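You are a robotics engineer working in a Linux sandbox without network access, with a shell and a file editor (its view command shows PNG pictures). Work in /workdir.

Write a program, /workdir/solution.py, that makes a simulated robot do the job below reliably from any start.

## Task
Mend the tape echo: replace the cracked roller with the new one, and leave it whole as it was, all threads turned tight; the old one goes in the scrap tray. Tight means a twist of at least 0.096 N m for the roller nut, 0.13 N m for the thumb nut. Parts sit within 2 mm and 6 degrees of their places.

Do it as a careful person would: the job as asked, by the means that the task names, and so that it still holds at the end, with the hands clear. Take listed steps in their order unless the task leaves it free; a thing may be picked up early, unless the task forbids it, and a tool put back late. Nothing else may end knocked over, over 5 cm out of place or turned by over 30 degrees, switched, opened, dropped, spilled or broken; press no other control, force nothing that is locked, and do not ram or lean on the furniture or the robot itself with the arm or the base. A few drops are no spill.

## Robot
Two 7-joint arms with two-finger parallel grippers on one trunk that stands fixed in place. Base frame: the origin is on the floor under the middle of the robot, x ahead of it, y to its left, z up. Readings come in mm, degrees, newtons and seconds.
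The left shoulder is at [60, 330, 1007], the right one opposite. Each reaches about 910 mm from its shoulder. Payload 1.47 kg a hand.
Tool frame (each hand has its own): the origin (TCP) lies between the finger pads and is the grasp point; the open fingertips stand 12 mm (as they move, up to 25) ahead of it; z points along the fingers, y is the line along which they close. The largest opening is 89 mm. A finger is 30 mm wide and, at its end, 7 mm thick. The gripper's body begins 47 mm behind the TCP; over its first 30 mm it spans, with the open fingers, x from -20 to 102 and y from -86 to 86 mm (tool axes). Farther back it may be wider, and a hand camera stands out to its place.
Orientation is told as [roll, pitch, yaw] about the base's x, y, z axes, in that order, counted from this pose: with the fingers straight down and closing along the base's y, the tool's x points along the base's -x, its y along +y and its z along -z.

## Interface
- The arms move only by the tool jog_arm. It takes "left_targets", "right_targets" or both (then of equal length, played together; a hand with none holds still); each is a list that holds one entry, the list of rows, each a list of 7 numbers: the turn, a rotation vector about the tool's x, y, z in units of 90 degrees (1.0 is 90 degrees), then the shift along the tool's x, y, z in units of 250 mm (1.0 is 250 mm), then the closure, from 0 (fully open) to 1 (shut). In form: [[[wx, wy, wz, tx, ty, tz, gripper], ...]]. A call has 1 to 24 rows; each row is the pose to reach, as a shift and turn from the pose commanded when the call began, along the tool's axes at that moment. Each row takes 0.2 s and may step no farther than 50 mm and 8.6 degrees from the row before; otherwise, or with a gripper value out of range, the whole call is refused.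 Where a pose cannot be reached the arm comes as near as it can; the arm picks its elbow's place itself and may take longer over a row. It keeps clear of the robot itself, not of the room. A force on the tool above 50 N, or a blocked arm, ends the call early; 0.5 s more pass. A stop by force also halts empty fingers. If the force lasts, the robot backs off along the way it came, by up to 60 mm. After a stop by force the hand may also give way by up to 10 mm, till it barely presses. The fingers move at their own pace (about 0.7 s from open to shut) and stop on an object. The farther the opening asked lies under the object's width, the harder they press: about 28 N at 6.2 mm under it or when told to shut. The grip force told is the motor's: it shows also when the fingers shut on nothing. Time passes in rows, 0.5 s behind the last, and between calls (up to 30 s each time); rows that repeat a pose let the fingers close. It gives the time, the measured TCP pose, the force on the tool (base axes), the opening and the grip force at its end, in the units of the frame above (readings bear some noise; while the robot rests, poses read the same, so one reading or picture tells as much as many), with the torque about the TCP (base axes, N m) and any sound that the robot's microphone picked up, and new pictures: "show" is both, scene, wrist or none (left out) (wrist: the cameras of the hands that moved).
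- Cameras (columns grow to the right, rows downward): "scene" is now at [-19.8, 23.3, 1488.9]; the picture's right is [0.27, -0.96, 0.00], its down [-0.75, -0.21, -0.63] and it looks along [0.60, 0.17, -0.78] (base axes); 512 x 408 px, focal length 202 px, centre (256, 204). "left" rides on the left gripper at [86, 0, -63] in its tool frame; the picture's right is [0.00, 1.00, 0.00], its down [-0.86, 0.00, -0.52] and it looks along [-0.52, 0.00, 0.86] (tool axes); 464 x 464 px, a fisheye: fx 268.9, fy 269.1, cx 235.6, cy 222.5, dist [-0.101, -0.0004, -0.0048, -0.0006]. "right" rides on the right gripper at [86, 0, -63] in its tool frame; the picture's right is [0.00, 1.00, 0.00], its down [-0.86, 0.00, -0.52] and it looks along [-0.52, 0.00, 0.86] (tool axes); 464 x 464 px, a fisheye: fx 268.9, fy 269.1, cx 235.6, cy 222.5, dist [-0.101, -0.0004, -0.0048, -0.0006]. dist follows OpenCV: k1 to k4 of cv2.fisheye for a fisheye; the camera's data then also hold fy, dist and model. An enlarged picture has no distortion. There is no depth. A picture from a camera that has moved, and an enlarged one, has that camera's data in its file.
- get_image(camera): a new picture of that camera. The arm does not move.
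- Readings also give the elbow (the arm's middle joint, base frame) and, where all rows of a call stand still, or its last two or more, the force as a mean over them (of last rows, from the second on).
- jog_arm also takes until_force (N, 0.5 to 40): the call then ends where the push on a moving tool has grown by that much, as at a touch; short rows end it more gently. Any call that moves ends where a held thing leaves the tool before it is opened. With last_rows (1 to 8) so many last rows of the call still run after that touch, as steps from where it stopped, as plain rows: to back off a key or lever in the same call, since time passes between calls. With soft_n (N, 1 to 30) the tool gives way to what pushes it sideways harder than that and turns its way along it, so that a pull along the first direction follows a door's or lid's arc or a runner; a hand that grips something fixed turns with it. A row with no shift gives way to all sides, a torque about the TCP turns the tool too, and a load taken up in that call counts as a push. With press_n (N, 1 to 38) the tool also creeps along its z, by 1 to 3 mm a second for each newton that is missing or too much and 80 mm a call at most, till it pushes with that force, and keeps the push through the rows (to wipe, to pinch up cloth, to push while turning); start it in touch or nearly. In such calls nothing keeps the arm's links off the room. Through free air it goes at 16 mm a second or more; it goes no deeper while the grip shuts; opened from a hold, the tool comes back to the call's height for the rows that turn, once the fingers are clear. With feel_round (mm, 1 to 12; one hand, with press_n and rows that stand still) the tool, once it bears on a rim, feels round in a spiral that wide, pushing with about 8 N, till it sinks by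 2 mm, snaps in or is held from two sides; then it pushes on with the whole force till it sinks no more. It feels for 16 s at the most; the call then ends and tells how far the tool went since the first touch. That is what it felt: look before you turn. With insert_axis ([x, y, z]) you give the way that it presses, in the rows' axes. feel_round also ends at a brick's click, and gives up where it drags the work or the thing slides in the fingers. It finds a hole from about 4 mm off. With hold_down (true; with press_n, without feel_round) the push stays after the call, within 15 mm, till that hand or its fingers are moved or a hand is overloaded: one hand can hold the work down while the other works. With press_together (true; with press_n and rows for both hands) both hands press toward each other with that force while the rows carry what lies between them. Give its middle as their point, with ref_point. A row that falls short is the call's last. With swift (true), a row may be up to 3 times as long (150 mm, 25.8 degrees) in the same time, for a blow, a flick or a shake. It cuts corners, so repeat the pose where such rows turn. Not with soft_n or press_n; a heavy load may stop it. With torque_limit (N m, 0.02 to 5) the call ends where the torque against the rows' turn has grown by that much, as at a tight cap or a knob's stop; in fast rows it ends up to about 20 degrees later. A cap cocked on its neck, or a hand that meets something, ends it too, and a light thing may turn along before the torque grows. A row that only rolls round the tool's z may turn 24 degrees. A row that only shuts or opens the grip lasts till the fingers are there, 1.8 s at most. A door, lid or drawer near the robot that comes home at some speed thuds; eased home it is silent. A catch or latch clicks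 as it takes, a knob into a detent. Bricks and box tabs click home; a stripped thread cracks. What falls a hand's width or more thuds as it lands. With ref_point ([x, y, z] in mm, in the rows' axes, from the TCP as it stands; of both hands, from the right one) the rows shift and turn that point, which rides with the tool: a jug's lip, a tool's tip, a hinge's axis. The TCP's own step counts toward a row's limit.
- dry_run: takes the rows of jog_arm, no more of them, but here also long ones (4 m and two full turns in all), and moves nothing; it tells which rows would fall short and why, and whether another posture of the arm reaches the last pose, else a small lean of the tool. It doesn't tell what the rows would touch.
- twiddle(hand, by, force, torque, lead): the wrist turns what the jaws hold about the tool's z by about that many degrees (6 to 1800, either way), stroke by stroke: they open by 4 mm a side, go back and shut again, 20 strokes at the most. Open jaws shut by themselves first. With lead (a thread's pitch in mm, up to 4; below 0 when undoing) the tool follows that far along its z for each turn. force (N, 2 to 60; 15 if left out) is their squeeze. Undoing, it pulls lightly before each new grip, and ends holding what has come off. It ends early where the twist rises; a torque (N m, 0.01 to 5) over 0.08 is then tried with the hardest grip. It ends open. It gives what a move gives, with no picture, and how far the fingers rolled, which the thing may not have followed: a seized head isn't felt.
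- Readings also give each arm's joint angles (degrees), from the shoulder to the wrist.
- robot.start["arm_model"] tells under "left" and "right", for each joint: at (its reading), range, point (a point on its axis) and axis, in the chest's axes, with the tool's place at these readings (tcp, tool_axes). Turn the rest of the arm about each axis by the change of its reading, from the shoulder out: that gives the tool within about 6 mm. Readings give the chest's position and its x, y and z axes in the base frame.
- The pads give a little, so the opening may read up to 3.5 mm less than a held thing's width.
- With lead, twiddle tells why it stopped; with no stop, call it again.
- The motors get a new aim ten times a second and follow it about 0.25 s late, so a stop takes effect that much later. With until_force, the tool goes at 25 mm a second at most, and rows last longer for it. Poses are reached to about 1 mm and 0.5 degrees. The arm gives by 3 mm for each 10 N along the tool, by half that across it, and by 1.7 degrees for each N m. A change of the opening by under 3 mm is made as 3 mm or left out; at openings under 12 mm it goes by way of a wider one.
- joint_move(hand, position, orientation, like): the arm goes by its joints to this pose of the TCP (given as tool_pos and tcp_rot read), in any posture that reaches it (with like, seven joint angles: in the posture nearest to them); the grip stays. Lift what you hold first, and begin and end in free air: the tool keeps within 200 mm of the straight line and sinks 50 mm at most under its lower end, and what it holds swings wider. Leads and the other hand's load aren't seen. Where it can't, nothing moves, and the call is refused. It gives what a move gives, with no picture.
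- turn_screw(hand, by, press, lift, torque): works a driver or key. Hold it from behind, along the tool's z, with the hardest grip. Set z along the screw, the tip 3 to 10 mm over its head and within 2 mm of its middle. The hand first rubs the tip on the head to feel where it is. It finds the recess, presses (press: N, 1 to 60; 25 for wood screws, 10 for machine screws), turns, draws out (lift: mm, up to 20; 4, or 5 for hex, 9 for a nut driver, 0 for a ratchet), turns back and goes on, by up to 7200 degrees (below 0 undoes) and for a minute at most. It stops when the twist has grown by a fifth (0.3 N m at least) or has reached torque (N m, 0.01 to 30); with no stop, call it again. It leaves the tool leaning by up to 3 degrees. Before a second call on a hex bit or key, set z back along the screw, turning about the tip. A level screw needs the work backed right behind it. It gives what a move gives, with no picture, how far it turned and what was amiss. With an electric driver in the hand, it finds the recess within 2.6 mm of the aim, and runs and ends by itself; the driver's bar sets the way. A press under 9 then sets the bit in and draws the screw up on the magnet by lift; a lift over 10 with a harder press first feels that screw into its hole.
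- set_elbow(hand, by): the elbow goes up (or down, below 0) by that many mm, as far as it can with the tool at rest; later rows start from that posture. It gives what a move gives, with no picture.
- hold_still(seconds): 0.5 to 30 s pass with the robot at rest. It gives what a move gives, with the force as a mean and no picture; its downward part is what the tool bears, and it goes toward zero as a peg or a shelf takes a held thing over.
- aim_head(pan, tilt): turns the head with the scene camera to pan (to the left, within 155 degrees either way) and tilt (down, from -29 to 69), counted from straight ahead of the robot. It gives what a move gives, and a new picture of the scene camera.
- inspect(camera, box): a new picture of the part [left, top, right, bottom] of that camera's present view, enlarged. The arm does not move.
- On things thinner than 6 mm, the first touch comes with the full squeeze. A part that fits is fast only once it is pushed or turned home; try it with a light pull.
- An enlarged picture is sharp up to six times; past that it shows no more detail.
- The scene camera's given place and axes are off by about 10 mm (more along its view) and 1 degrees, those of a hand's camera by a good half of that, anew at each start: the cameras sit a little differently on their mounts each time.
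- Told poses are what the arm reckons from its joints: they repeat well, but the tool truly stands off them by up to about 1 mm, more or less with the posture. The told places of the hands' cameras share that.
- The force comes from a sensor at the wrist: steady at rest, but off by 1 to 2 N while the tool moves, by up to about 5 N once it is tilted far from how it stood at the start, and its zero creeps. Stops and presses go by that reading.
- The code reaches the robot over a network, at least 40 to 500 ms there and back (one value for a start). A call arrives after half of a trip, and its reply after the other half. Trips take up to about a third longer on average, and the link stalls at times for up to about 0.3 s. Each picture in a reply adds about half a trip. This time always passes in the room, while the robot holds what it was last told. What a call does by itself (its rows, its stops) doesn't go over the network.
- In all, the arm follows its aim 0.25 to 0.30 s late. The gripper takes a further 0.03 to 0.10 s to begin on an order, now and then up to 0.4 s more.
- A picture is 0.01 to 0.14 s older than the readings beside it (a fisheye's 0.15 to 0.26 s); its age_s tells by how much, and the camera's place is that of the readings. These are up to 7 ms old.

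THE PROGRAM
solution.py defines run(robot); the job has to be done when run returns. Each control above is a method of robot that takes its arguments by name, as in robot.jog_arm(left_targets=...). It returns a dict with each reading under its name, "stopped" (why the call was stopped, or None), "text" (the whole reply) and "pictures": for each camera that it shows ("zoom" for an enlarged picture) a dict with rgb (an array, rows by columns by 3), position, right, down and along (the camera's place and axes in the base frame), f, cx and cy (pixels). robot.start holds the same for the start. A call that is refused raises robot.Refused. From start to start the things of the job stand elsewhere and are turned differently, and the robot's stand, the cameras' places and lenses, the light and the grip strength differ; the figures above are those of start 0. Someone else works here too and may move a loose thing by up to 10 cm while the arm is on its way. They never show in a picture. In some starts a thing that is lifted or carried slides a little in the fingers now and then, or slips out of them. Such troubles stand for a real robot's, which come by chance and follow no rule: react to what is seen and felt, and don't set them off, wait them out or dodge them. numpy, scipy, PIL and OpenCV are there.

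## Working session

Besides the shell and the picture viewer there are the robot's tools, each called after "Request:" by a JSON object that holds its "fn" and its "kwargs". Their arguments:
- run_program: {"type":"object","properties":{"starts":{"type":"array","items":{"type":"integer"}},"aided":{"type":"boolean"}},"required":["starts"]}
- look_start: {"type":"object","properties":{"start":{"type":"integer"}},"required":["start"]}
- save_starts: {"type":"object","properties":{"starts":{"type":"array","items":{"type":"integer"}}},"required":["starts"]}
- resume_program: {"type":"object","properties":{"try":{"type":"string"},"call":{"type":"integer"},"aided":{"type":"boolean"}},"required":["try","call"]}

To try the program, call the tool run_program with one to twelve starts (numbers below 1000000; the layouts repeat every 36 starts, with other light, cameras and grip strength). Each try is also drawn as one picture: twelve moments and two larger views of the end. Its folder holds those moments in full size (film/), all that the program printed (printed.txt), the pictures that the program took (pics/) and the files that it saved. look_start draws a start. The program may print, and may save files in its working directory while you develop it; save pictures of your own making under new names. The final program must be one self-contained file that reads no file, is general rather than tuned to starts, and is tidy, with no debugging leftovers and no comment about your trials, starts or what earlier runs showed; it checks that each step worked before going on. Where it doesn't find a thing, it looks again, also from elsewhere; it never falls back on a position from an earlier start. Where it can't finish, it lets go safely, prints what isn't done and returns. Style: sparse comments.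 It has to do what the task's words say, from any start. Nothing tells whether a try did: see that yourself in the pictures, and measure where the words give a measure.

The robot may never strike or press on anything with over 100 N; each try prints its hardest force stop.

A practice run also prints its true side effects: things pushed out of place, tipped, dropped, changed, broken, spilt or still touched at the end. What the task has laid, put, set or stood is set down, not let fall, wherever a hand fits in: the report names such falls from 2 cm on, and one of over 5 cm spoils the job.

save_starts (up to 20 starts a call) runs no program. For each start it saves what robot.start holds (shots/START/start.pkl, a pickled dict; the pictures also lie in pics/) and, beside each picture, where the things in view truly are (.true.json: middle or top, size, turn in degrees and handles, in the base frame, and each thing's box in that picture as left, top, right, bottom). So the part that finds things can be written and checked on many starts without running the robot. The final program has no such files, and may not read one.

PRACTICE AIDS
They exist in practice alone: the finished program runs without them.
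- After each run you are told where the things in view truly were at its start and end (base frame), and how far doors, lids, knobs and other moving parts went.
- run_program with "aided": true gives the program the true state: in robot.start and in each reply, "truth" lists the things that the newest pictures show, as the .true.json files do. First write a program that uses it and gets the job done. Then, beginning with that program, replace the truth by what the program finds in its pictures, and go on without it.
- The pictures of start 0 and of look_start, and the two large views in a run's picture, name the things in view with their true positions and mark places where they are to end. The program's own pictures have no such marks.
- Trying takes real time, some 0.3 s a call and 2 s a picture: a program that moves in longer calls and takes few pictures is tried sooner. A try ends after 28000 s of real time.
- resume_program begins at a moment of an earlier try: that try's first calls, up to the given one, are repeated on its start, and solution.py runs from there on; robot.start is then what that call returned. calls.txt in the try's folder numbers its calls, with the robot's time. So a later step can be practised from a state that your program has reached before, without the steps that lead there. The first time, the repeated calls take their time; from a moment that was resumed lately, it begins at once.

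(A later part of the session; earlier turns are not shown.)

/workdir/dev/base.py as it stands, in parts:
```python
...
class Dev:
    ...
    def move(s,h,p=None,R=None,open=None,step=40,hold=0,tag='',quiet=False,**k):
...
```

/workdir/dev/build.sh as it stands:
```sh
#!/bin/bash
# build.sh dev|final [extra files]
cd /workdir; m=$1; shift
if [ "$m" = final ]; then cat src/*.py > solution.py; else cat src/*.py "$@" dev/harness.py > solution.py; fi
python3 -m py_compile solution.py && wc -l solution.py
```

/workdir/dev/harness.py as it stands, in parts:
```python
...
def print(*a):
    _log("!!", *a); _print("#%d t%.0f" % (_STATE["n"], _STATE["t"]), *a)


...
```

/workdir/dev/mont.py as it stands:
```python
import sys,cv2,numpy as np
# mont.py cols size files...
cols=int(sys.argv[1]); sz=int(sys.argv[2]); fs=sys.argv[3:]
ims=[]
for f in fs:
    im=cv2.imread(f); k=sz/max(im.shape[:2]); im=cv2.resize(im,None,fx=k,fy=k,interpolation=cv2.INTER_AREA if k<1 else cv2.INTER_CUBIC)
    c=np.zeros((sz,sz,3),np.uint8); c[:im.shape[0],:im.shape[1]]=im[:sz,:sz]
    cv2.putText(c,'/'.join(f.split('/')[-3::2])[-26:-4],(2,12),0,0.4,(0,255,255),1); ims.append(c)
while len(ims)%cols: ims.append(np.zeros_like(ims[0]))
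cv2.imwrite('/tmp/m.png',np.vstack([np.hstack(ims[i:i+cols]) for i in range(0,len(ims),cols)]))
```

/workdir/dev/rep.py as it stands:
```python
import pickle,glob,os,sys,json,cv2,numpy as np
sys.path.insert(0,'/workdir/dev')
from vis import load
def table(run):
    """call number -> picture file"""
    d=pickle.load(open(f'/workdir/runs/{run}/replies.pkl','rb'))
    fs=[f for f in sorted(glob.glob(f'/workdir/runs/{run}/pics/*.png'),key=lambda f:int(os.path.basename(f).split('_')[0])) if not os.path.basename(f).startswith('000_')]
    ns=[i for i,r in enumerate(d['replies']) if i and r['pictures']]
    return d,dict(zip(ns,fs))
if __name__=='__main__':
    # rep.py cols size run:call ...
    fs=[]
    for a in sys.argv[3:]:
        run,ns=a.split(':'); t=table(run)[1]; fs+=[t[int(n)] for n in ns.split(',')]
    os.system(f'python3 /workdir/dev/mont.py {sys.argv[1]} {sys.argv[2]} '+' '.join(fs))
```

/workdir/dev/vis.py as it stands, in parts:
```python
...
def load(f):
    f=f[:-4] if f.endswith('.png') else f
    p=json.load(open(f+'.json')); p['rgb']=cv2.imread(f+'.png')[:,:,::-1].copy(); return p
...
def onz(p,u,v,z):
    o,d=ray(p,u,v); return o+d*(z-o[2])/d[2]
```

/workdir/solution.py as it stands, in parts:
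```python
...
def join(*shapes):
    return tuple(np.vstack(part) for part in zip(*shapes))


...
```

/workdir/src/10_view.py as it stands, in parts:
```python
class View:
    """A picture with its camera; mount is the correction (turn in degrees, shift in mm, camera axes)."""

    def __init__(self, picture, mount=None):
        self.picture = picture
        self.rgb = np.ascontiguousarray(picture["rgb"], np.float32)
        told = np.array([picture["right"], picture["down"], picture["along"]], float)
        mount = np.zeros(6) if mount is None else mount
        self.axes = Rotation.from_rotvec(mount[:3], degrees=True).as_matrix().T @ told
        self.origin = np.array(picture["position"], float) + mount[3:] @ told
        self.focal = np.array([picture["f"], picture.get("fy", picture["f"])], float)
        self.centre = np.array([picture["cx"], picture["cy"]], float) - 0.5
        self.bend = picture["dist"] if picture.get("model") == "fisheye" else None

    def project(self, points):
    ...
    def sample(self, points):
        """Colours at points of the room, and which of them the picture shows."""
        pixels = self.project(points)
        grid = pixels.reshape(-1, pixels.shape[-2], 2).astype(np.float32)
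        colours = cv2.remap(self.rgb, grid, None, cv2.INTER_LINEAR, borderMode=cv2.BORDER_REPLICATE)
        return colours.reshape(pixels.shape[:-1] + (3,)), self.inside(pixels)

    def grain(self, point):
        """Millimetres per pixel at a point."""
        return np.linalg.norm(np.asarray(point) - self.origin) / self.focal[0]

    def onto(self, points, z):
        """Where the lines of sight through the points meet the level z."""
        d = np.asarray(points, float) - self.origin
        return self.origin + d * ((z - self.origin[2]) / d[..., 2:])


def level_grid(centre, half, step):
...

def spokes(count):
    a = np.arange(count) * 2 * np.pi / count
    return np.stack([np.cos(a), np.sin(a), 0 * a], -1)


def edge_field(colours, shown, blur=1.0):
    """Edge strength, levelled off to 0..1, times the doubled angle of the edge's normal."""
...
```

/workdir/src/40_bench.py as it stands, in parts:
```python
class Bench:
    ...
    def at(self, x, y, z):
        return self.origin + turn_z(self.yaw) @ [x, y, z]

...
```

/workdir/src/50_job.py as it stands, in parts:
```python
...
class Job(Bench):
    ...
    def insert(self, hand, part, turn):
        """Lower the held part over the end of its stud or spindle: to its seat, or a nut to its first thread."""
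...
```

```bash
cd /workdir
python3 - <<'E'
import re
p='/workdir/src/10_view.py'; s=open(p).read()
s=s[:s.index('def spokes(count):')]
s=s.replace('''    def onto(self, points, z):
        """Where the lines of sight through the points meet the level z."""
        d = np.asarray(points, float) - self.origin
        return self.origin + d * ((z - self.origin[2]) / d[..., 2:])

''','').replace('''self.focal[0]

def level_grid''','''self.focal[0]


def level_grid''')
s+='''def edge_field(colours, shown):
    """Edge strength, levelled off to 0..1, times the doubled angle of the edge's normal."""
    soft = cv2.GaussianBlur(np.sqrt(colours + 4), (0, 0), 1.1)
    gx, gy = np.gradient(soft, axis=(0, 1))
    field = ((gx + 1j * gy) ** 2).sum(-1)
    size = np.abs(field)
    floor = max(6 * np.median(size[shown]), 0.004) if shown.any() else 1.0
    return field / (size + floor) * cv2.erode(shown.astype(np.uint8), np.ones((5, 5), np.uint8))


def match_edges(field, offsets, normals):
    """Summed agreement of the field with a shape's edges (offsets in cells), for each cell as the shape's origin."""
    n = int(np.ceil(np.abs(offsets).max())) + 1
    kernel = np.zeros((2 * n + 1, 2 * n + 1), complex)
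    cells = np.rint(offsets).astype(int) + n
    np.add.at(kernel, (cells[:, 0], cells[:, 1]), (normals[:, 0] + 1j * normals[:, 1]) ** 2)
    return sum(cv2.filter2D(np.float32(f(field)), -1, np.float32(f(kernel)), borderType=cv2.BORDER_CONSTANT)
               for f in (np.real, np.imag))


def match_shape(view, layers, centre, half, step, yaws, count=1):
    """The best scores, places and yaws of a shape, given as (height, edges) layers over the level of centre."""
    size = max(np.linalg.norm(edges[0], axis=1).max() for _, edges in layers)
    total = sum(len(edges[0]) for _, edges in layers)
    grid = level_grid(centre, half + size + 3 * step, step)
    fields = [edge_field(*view.sample(grid + height * UP)) for height, _ in layers]
    scores = np.array([sum(match_edges(field, points @ turn_z(yaw).T / step, normals @ turn_z(yaw).T)
                           for field, (_, (points, normals)) in zip(fields, layers)) / total for yaw in yaws])
    score = np.where(np.abs(grid - centre).max(-1) <= half, scores.max(0), -1)
    peaks = score == maximum_filter(score, 2 * int(4 / step) + 3)
    order = np.argsort(-score[peaks])[:count]
    return list(zip(score[peaks][order], grid[peaks][order], np.asarray(yaws, float)[scores.argmax(0)[peaks][order]]))


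def edge_offsets(view, points, normals, band):
    """How far along its normal each point is from the picture's nearest strong edge, and how clear that is."""
    step = max(0.04, 0.5 * view.grain(points.mean(0)))
    n = int(np.ceil(band / step)) + 3
    offsets = np.arange(-n, n + 1) * step
    colours, shown = view.sample(points[:, None] + normals[:, None] * offsets[:, None])
    slope = np.linalg.norm(gaussian_filter1d(colours, 1.5, axis=1, order=1, mode="nearest"), axis=-1)
    slope[~shown.all(1)] = 0
    k = 3 + (slope * np.exp(-0.5 * (offsets / band) ** 2))[:, 3:-3].argmax(1)
    a, b, c = (slope[np.arange(len(points)), k + i] for i in (-1, 0, 1))
    fine = np.clip(0.5 * (a - c) / np.minimum(a - 2 * b + c, -1e-6), -1, 1)
    return offsets[k] + step * fine, np.minimum(b / (0.5 * np.median(b) + 0.3), 1), step


def fit_edges(view, edges, place, yaw, slack):
    """Move a flat shape onto the picture's edges. Gives its shift (mm), turn (degrees) and swell (mm) as seven
    numbers, held back by their slack, and the share of its edges that agree."""
    change, hold = np.zeros(7), np.diag(0.4 / np.square(slack))
    for band in (1.0, 0.7, 0.5, 0.5):
        turn = Rotation.from_rotvec(change[3:6], degrees=True).as_matrix() @ turn_z(yaw)
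        normals = edges[1] @ turn.T
        arms = edges[0] @ turn.T + change[6] * normals
        rays = place + change[:3] + arms - view.origin
        offsets, clear, step = edge_offsets(view, view.origin + rays, normals, band)
        ways = normals - turn[:, 2] * ((normals * rays).sum(1) / (rays @ turn[:, 2]))[:, None]
        design = np.column_stack([ways, np.radians(np.cross(arms, ways)), np.ones(len(ways))])
        update = np.zeros(7)
        for spread in (band, 0.3, 0.2, 0.12, 0.12):
            weight = clear / (1 + ((offsets - design @ update) / max(spread, step)) ** 2) ** 2
            update = np.linalg.solve(design.T @ (design * weight[:, None]) + 0.1 * hold,
                                     design.T @ (weight * offsets) - 0.1 * hold @ change)
        change += update
    return change, weight.mean()
'''
s=s.replace("np.diag(0.4 / np.square(slack))","np.diag(0.04 / np.square(slack))").replace("+ 0.1 * hold,","+ hold,").replace("- 0.1 * hold @ change","- hold @ change")
s='\n\n'+s.lstrip('\n')
open(p,'w').write(s)
E
cat > src/05_parts.py <<'E'
UP = np.array([0.0, 0.0, 1.0])
DOWN = np.diag([-1.0, 1.0, -1.0])

# The echo's own frame lies on the table midway between the two studs, x to its back, y to its left (mm).
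DECK, COVER_TOP, STUD_TIP, SPINDLE_TIP = 58.0, 99.0, 107.0, 89.2
STUD_Y, SPINDLE_Y = 75.0, -25.0
# Boxes as x from, x to, y from, y to, top.
BODY = (-60, 150, -150, 150, DECK)
CHAMBER = (62, 135, -102, 102, 73)
FITTINGS = ((-78, -60, -60, 60, 45), (17, 26, -105, 105, 76), (3, 18, 8, 63, 72), (-6, 6, 69, 81, STUD_TIP),
            (-6, 6, -81, -69, STUD_TIP), (-4, 4, -29, -21, SPINDLE_TIP))
TRAY_HALF, TRAY_FLOOR, TRAY_RIM = 75.0, 4.0, 25.0
CARRY = 126.0
TRIES = 5


class Trouble(Exception):
    """A step has not worked out."""


def turn_z(yaw):
    return Rotation.from_euler("z", yaw, degrees=True).as_matrix()


def apart(a, b):
    return float(np.hypot(a[0] - b[0], a[1] - b[1]))


def level(place, z):
    return np.array([place[0], place[1], z], float)


def circle(radius, count=96, y=0.0):
    """Points and outward normals along a circle."""
    angles = np.arange(count) * 2 * np.pi / count
    ways = np.stack([np.cos(angles), np.sin(angles), 0 * angles], -1)
    return np.array([radius * ways + [0, y, 0], ways])


def rectangle(x0, x1, y0, y1, pitch):
    """Points and outward normals along a rectangle."""
    xs, ys = np.arange(x0 + pitch / 2, x1, pitch), np.arange(y0 + pitch / 2, y1, pitch)
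    edges = [((x, y, 0), (0, way, 0)) for y, way in ((y0, -1), (y1, 1)) for x in xs]
    edges += [((x, y, 0), (way, 0, 0)) for x, way in ((x0, -1), (x1, 1)) for y in ys]
    return np.array(edges, float).swapaxes(0, 1)


@dataclass(frozen=True, eq=False)
class Kind:
    width: float
    height: float
    edges: tuple            # the outlines on its top, the sharpest first
    face: float             # radius at which its colour is read
    warm: bool = False      # brass or orange rather than grey
    bite: float = 2.0       # height of the fingertips over its underside in a grip
    aside: float = 0.0      # how far off the fingers' middle it is held, to spare the tape
    length: float = 0.0     # if it is not round
    hollow: float = 0.0     # depth of the recess under its top
    twist: float = 0.0      # N m to which it is tightened


THUMB_NUT = Kind(24, 12, (circle(3.3), circle(11.1)), 7, twist=0.2)
ROLLER_NUT = Kind(21, 10, (circle(3.3), circle(9.9)), 6.5, warm=True, twist=0.15)
COLLAR = Kind(17, 8, (circle(8.3), circle(4.3)), 6)
OLD_ROLLER = Kind(27, 14, (circle(7.0), circle(13.0)), 10, warm=True, bite=7, aside=5)
NEW_ROLLER = Kind(27, 14, (circle(7.0), circle(13.0)), 10, bite=7, aside=5)
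COVER = Kind(56, 15, (rectangle(-27.7, 27.7, -91.4, 91.4, 2),), 18, bite=3, length=184, hollow=12)


@dataclass(eq=False)
class Part:
    name: str
    kind: Kind
    seat: np.ndarray        # places are those of the middle of the underside
    tip: float              # level of the end of the stud or spindle that it sits on
    place: np.ndarray
    yaw: float = 0.0
    fitted: bool = True
    lost: bool = False
E
cat > src/20_find.py <<'E'


def match_echo(view, centre, half, rises, yaws, step):
    """Score, place and yaw of the closed tape echo."""
    top = np.hstack([rectangle(-28, 28, -92, 92, 6), circle(11.5, 12, STUD_Y), circle(11.5, 12, -STUD_Y)])
    layers = [(DECK, rectangle(-55, 145, -141, 141, 6)), (COVER_TOP + 4, top)]
    return max((match_shape(view, layers, centre + rise * UP, half, step, yaws)[0] for rise in rises),
               key=lambda found: found[0])


def refine_echo(view, centre, yaw):
    return match_echo(view, centre, 25, np.arange(-20, 21, 4), yaw + np.arange(-4, 4.1, 1), 2.5)


def match_part(view, kind, place, yaw, half, count, swing=5):
    """The likeliest places and yaws of a part on the level of place, with their scores."""
    step = max(0.35, 0.8 * view.grain(place), (kind.length + half) / 250 if kind.length else 0)
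    yaws = yaw + np.arange(-swing, swing + 0.1, 0.6 * step) if kind.length else [yaw]
    return match_shape(view, [(kind.height, np.hstack(kind.edges))], place, half, step, yaws, count)


def has_colour(view, kind, top):
    red, _, blue = np.median(view.sample(top + circle(kind.face, 24)[0])[0], 0)
    return ((red - blue) / (red + blue + 6) > 0.33) == kind.warm


def sight(view, kind, place, yaw, half):
    """The place and yaw of a part on the level of place and no farther from it than half, or None."""
    slack = (3, 3, 0.01, 0.01, 0.01, 2 if kind.length else 0.01, 0.5)
    for score, found, turned in match_part(view, kind, place, yaw, half, 3):
        top = found + kind.height * UP
        change, share = fit_edges(view, kind.edges[0], top, turned, slack)
        if score > 0.22 and share > 0.3 and abs(change[6]) < 0.6 and has_colour(view, kind, top):
            return level(found + change[:3], place[2]), turned + change[5]
    return None


def find_tray(view, centre, half):
    """The middle of the red tray's floor, or None."""
    step = 3
    grid = level_grid(centre + 0.7 * TRAY_RIM * UP, half, step)
    colours, shown = view.sample(grid)
    red = shown & (colours[..., 0] > 2.1 * colours[..., 1:].max(-1) + 8)
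    red = cv2.morphologyEx(red.astype(np.uint8), cv2.MORPH_OPEN, np.ones((3, 3), np.uint8))
    for contour in cv2.findContours(red, cv2.RETR_EXTERNAL, cv2.CHAIN_APPROX_SIMPLE)[0]:
        (col, row), sides, _ = cv2.minAreaRect(contour)
        if 70 < min(sides) * step and 100 < max(sides) * step < 2 * TRAY_HALF:
            return level(grid[round(row), round(col)], centre[2] + TRAY_FLOOR)
    return None


def table_colour(view, grid, sample):
    """Which cells show the same colour as most of the sample cells."""
    colours, shown = view.sample(grid)
    hue = np.log(cv2.blur(colours, (3, 3)) + 6)
    hue -= hue.mean(-1, keepdims=True)
    return shown & (np.linalg.norm(hue - np.median(hue[shown & sample], 0), axis=-1) < 0.2)


def fit_mount(sightings, top):
    """A hand camera's mount and the place of a mark at known height, from its pixel in several pictures."""
    def misfit(x):
        views = [View(picture, x[:6]) for picture, _ in sightings]
        errors = [(view.project(level(x[6:], top[2])) - pixel) * view.grain(top)
                  for view, (_, pixel) in zip(views, sightings)]
        return np.concatenate(errors + [0.13 * x[:3], 0.016 * x[3:6]])

    fit = least_squares(misfit, np.r_[np.zeros(6), top[:2]], loss="soft_l1", f_scale=0.2)
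    return fit.x[:6], level(fit.x[6:], top[2]), float(np.median(np.abs(fit.fun[:-6])))
E
python3 - <<'E'
p='/workdir/src/10_view.py'; s=open(p).read()
s=s.replace('''        self.rgb = np.ascontiguousarray(picture["rgb"], np.float32)
        told = np.array([picture["right"], picture["down"], picture["along"]], float)
''','''        self.rgb = np.ascontiguousarray(picture["rgb"], np.float32)
        told = camera_axes(picture)
''').replace('''class View:''','''def camera_axes(picture):
    return np.array([picture["right"], picture["down"], picture["along"]], float)


class View:''')
open(p,'w').write(s)
E
cat > src/30_hand.py <<'E'


def fingertip(opening):
    """How far the fingertips stand ahead of the TCP."""
    return np.sqrt(56.9 ** 2 - (opening / 2 - 8) ** 2) - 31.65


def gripper_points(opening):
    """Points of the tool's frame that fill the undersides of fingers, knuckles, body and camera."""
    half = opening / 2
    slabs = ((-15, 15, half + 9, fingertip(opening)), (-15, 15, half + 15, 0), (-20, 20, half + 42, -15),
             (-20, 105, 86, -45), (-45, 135, 86, -75))
    return np.array([(x, y, z) for x0, x1, side, z in slabs
                     for x in np.linspace(x0, x1, 2 + (x1 - x0) // 12) for y in np.linspace(-side, side, 13)])


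class Hand:
    """One arm. Its pose is the place of a working point, the turn about the upright (counted the way that
    the wrist has room for) and a lean that lengthens its reach."""

    WRIST_REACH, WRIST_OUT, WRIST_UP = 645.0, 76.0, 247.0
    REST_TURN, REST_JOINTS = 40, [0, -3, 0, 115, 0, 68, -140]

    def __init__(self, robot, side):
        self.robot, self.side, self.reply = robot, side, robot.start
        self.sign = 1 if side == "left" else -1
        joint = np.array(robot.start["arm_model"][side]["point"][0])
        self.shoulder = np.array(robot.start["chest position"]) + joint @ np.array(robot.start["chest axes"])
        self.rest_place = self.shoulder + [460, 0, 0]
        self.lens = robot.start["pictures"][side]
        tcp, axes = self.measured()
        self.eye = camera_axes(self.lens) @ (self.lens["position"] - tcp)
        self.to_lens = camera_axes(self.lens).T @ camera_axes(self.lens) @ axes
        self.mount = np.zeros(6)
        self.point = np.zeros(3)
        self.closure = 0.0
        self.load = None
        self.settled = True
        self.pose = self.measured_pose()

    def read(self, name):
        return self.reply[f"{self.side}_{name}"]

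    def measured(self):
        turn = Rotation.from_euler("xyz", self.read("tcp_rot"), degrees=True).as_matrix()
        return np.array(self.read("tool_pos"), float), turn @ DOWN

    def measured_pose(self):
        tcp, axes = self.measured()
        tilt = np.cross(axes[:, 2], UP)
        lean = np.degrees(tilt / np.sinc(np.arcsin(np.linalg.norm(tilt)) / np.pi))
        upright = Rotation.from_rotvec(-lean, degrees=True).as_matrix() @ axes @ DOWN
        turn = self.sign * np.degrees(np.arctan2(upright[1, 0], upright[0, 0]))
        turn += 360 * round((self.read("joint angles")[6] + 160 - turn) / 360)
        return np.r_[tcp, turn, lean]

    def attitude(self, turn, lean):
        return Rotation.from_rotvec(lean, degrees=True).as_matrix() @ turn_z(self.sign * turn) @ DOWN

    @property
    def turn(self):
        return self.pose[3]

    @property
    def lean(self):
        return self.pose[4:]

    @property
    def place(self):
        return self.pose[:3] + self.attitude(self.turn, self.lean) @ self.point

    @property
    def actual(self):
        tcp, axes = self.measured()
        return tcp + axes @ self.point

    def lean_for(self, place, turn):
        """The least lean with which the working point gets to place."""
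        away = place - self.attitude(turn, np.zeros(3)) @ (self.point * [1, 1, 0]) - self.shoulder
        angles = np.radians(np.arange(0, 45, 0.25))
        length = self.WRIST_UP + self.point[2]
        out = np.hypot(*away[:2]) - self.WRIST_OUT * np.cos(angles) - length * np.sin(angles)
        up = away[2] + length * np.cos(angles) - self.WRIST_OUT * np.sin(angles)
        angle = angles[np.maximum(np.hypot(out, up), self.WRIST_REACH).argmin()]
        return np.degrees(angle) * np.cross(away, UP) / np.hypot(*away[:2])

    def take(self, reply):
        self.reply, self.settled = reply, False
        if self.load and not self.holds(self.load):
            self.pose = self.measured_pose()
            raise Trouble(f"the {self.load.name} has slipped out of the fingers")

    def jog(self, rows, **options):
        self.take(self.robot.jog_arm(**{f"{self.side}_targets": [np.array(rows).tolist()]}, **options))

    def settle(self):
        """Let the arm come to rest, and draw the commanded pose toward the measured one."""
        if not self.settled:
            self.take(self.robot.hold_still(seconds=0.5))
            miss = self.measured_pose() - self.pose
            self.pose = self.pose + miss * (1 if np.abs(miss).max() > 1 else 0.35)
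            self.settled = True

    def go(self, place=None, turn=None, lean=None, step=40.0, hold=0, **guard):
        """Move the working point in a straight line; tells whether a guard has ended the move."""
        place = self.place if place is None else place
        turn = self.turn if turn is None else turn
        begin = np.r_[self.place, self.turn, self.lean]
        way = np.r_[place, turn, self.lean_for(place, turn) if lean is None else lean] - begin
        count = int(max(np.linalg.norm(way[:3]) / step, (abs(way[3]) + np.linalg.norm(way[4:])) / 8)) + 1
        shares = np.minimum(np.arange(1, count + hold + 1) / count, 1)

        def pose_at(share):
            pose = begin + share * way
            return np.r_[pose[:3] - self.attitude(pose[3], pose[4:]) @ self.point, pose[3:]]

        for stretch in np.array_split(shares, (len(shares) + 20) // 21):
            self.jog([self.row(pose_at(share)) for share in stretch], **guard)
            stopped, self.pose = self.reply["stopped"], pose_at(stretch[-1])
            miss = np.linalg.norm(self.measured()[0] - self.pose[:3])
            if stopped and "until_force" in guard:
                self.pose = pose_at((self.actual - begin[:3]) @ way[:3] / (way[:3] @ way[:3]))
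            elif stopped or miss > 3 or "press_n" in guard:
                self.pose = self.measured_pose()
            if not guard and (stopped or miss > 15):
                raise Trouble(f"the {self.side} hand did not get where it should ({stopped or 'out of reach'})")
            if stopped:
                return True
        return False

    def row(self, pose):
        axes = self.attitude(self.turn, self.lean)
        turn = Rotation.from_matrix(axes.T @ self.attitude(pose[3], pose[4:])).as_rotvec(degrees=True)
        return [*turn / 90, *(pose[:3] - self.pose[:3]) @ axes / 250, self.closure]

    def straighten(self):
        """Bring the elbow back over the arm's line once it has wandered off."""
        joints = self.read("joint angles")
        if abs(joints[2]) > 30 and joints[1] > 15:
            self.take(self.robot.set_elbow(hand=self.side, by=150))

    def rest(self):
        orientation = [0, 0, self.sign * self.REST_TURN]
        self.take(self.robot.joint_move(hand=self.side, position=self.rest_place.tolist(), orientation=orientation,
                                        like=self.REST_JOINTS))
        self.pose = np.r_[self.rest_place, self.REST_TURN, 0, 0, 0]

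    def fingers(self, opening):
        self.closure = float(np.clip(1 - opening / 89, 0, 1))
        self.jog([[0] * 6 + [self.closure]] * 2)

    def holds(self, part):
        return self.read("finger_force") > 5 and abs(self.read("opening") - part.kind.width) < 4

    def twiddle(self, by, **options):
        self.take(self.robot.twiddle(hand=self.side, by=by, force=20, lead=float(np.sign(by)), **options))
        self.closure = 1.0 if self.read("finger_force") > 5 else 1 - self.read("opening") / 89
        self.pose = self.measured_pose()

    def view(self, picture):
        """The picture, with its camera set where the tool's own readings put it."""
        return View(dict(picture, position=self.measured()[0] + self.eye @ camera_axes(picture)), self.mount)

    def survey(self):
        self.settle()
        return self.view(self.robot.get_image(camera=self.side)["pictures"][self.side])

    def look(self, centre, half, length=0.0, yaw=0.0):
        """An enlarged picture of what lies within half of a point, or of a line of that length through it."""
        self.settle()
        (tcp, axes), lens = self.measured(), View(self.lens, self.mount)
        points = centre + np.vstack([circle(half, 12, y)[0] for y in (-length / 2, length / 2)]) @ turn_z(yaw).T
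        points = lens.origin - self.eye @ camera_axes(self.lens) + (points - tcp) @ axes @ self.to_lens.T
        ends = np.array(lens.rgb.shape[1::-1])
        pixels = np.clip(lens.project(points), 0, ends)
        size = int(np.clip(np.ptp(pixels, axis=0).max(), 78, 400))
        left, top = np.clip((pixels.min(0) + pixels.max(0) - size) / 2, 0, ends - size).astype(int).tolist()
        return self.view(self.robot.inspect(camera=self.side, box=[left, top, left + size, top + size])["pictures"]["zoom"])
E
python3 - <<'E'
p='/workdir/src/30_hand.py'; s=open(p).read()
s=s.replace('''        self.to_lens = camera_axes(self.lens).T @ camera_axes(self.lens) @ axes
''','''        self.lens_pose = tcp, axes
''').replace('''        (tcp, axes), lens = self.measured(), View(self.lens, self.mount)
''','''        (tcp, axes), (lens_tcp, lens_axes), lens = self.measured(), self.lens_pose, View(self.lens, self.mount)
''').replace('''        points = lens.origin - self.eye @ camera_axes(self.lens) + (points - tcp) @ axes @ self.to_lens.T
''','''        points = lens_tcp + (points - tcp) @ axes @ lens_axes.T
''').replace('''        return self.view(self.robot.inspect(camera=self.side, box=[left, top, left + size, top + size])["pictures"]["zoom"])
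''','''        reply = self.robot.inspect(camera=self.side, box=[left, top, left + size, top + size])
        return self.view(reply["pictures"]["zoom"])
''')
open(p,'w').write(s)
E
cat > /tmp/t.py <<'E'
import sys,glob,time; sys.path.insert(0,'/workdir/dev')
from rep import *
exec(''.join(open(f).read() for f in sorted(glob.glob('/workdir/src/[0-3]*.py'))))
np.set_printoptions(precision=2, suppress=True, linewidth=200)
d,t=table('013_start0'); R=d['replies']; out=[]
for n,r in enumerate(R):
    if n and 'zoom' in r['pictures']:
        h='left' if n<107 else 'right'; A=Rotation.from_euler('xyz',R[n-1][h+'_tcp_rot'],degrees=True).as_matrix()@DOWN
        C=np.array([[0,1,0],[-.8554,0,-.5179],[-.5179,0,.8554]])@A.T
        out.append(Rotation.from_matrix(camera_axes(r['pictures']['zoom']).T@C).as_rotvec(degrees=True))
print(np.abs(out).max(0),r['pictures'] and 0, R[6]['pictures'].get('zoom',{}).get('right'))
def test(f,kind,place,yaw=0,mount=None,half=14):
    v=View(load(f),mount); t0=time.time(); place=np.array(place,float)
    sc,found,tu=match_part(v,kind,place,yaw,half,1)[0]; top=found+kind.height*UP
    o=[fit_edges(v,e,top,tu,(3,3,.01,.01,.01,2 if kind.length else .01,.5)) for e in kind.edges]
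    l=fit_edges(v,np.hstack(kind.edges),top,tu,(3,3,4,4,4,2 if kind.length else .01,.01))
    print(f[-22:],'%.2f'%sc,[(found[:2]+c[:2]-place[:2],round(c[6],2),round(s,2)) for c,s in o],'loose',l[0][2:6],round(l[1],2),has_colour(v,kind,top),'%.1fs'%(time.time()-t0))
P='/workdir/runs/007_start0/pics/'
def guess(f,z):
    p=load(f); from vis import onz; return level(onz(p,232,232,z),z)
for f,k,z in((131,ROLLER_NUT,740),(146,COLLAR,740),(163,OLD_ROLLER,740),(135,COLLAR,814),(151,OLD_ROLLER,800),(140,OLD_ROLLER,800)):
    f=P+'%d_zoom.png'%f; test(f,k,level(guess(f,z+k.height),z),half=20)
test('/workdir/runs/006_start0/pics/097_zoom.png',ROLLER_NUT,[640,55,822])
test('/workdir/runs/006_start0/pics/093_left.png',COVER,[640,80,884],half=14)
for n in('010','016'):
    f='/workdir/runs/011_start1/pics/%s_zoom.png'%n; test(f,NEW_ROLLER,[634,-318,740 if n=='010' else 870])
E
python3 /tmp/t.py 2>&1 | sed 's/np.float64//g; s/array//g'
```

```text
[0.12 0.06 0.1 ] 0 [-0.5   0.87 -0.  ]
art0/pics/131_zoom.png 0.85 [(([6.64, 5.31]), (0.11), (0.97)), (([6.65, 5.3 ]), (0.29), (0.64))] loose [ 2.64  0.18 -0.8  -0.  ] 0.76 True 0.0s
art0/pics/146_zoom.png 0.77 [(([1.51, 5.26]), (0.77), (0.86)), (([2.  , 5.54]), (-0.14), (0.39))] loose [ 9.2   0.15 -0.84 -0.  ] 0.49 True 0.0s
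art0/pics/163_zoom.png 0.61 [(([14.6 ,  5.56]), (0.19), (0.89)), (([14.45,  5.48]), (0.36), (0.46))] loose [ 2.47 -0.3  -0.42 -0.  ] 0.6 True 0.0s
art0/pics/135_zoom.png 0.51 [(([5.22, 5.18]), (0.41), (0.41)), (([5.06, 5.16]), (0.11), (0.72))] loose [ 3.29  0.46 -1.62  0.  ] 0.55 True 0.0s
art0/pics/151_zoom.png 0.33 [(([-0.9 ,  4.96]), (0.14), (0.69)), (([-0.86,  4.91]), (0.37), (0.31))] loose [ 1.96  0.33 -1.1   0.  ] 0.52 True 0.0s
art0/pics/140_zoom.png 0.31 [(([-10.28,   5.62]), (0.11), (0.59)), (([-10.18,   5.61]), (0.39), (0.27))] loose [ 1.73  0.28 -1.44 -0.  ] 0.46 True 0.0s
art0/pics/097_zoom.png 0.79 [(([6.7 , 5.68]), (0.12), (0.81)), (([6.81, 5.66]), (0.4), (0.46))] loose [ 4.12  0.3  -1.26  0.  ] 0.67 True 0.0s
art0/pics/093_left.png 0.55 [(([0.25, 1.1 ]), (-1.13), (0.34))] loose [-2.08  0.22  3.04 -0.38] 0.42 True 0.3s
art1/pics/010_zoom.png 0.93 [(([0.03, 2.9 ]), (-0.38), (0.96)), (([-0.75,  3.24]), (0.08), (0.84))] loose [-2.35  0.57  2.93 -0.  ] 0.41 True 0.0s
art1/pics/016_zoom.png 0.70 [(([-1.59,  2.83]), (-0.53), (0.95)), (([-2.66,  3.29]), (-0.27), (0.56))] loose [-5.24  0.79  1.65 -0.  ] 0.42 True 0.0s
```

```bash
cd /workdir; ls; wc -l src/* dev/*
```

```text
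__pycache__
build
dev
pics
runs
shots
solution.py
src
start0
    9 src/00_head.py
   79 src/05_parts.py
  120 src/10_view.py
   69 src/20_find.py
  179 src/30_hand.py
  273 src/40_bench.py
  318 src/50_job.py
   79 dev/base.py
    5 dev/build.sh
   29 dev/cal.py
   20 dev/e1.py
   32 dev/e10.py
   18 dev/e2.py
   21 dev/e3.py
   31 dev/e4.py
   61 dev/e5.py
   27 dev/e6.py
   37 dev/e7.py
   42 dev/e8.py
   35 dev/e9.py
  107 dev/harness.py
   10 dev/mont.py
   15 dev/rep.py
   25 dev/vis.py
 1641 total
```

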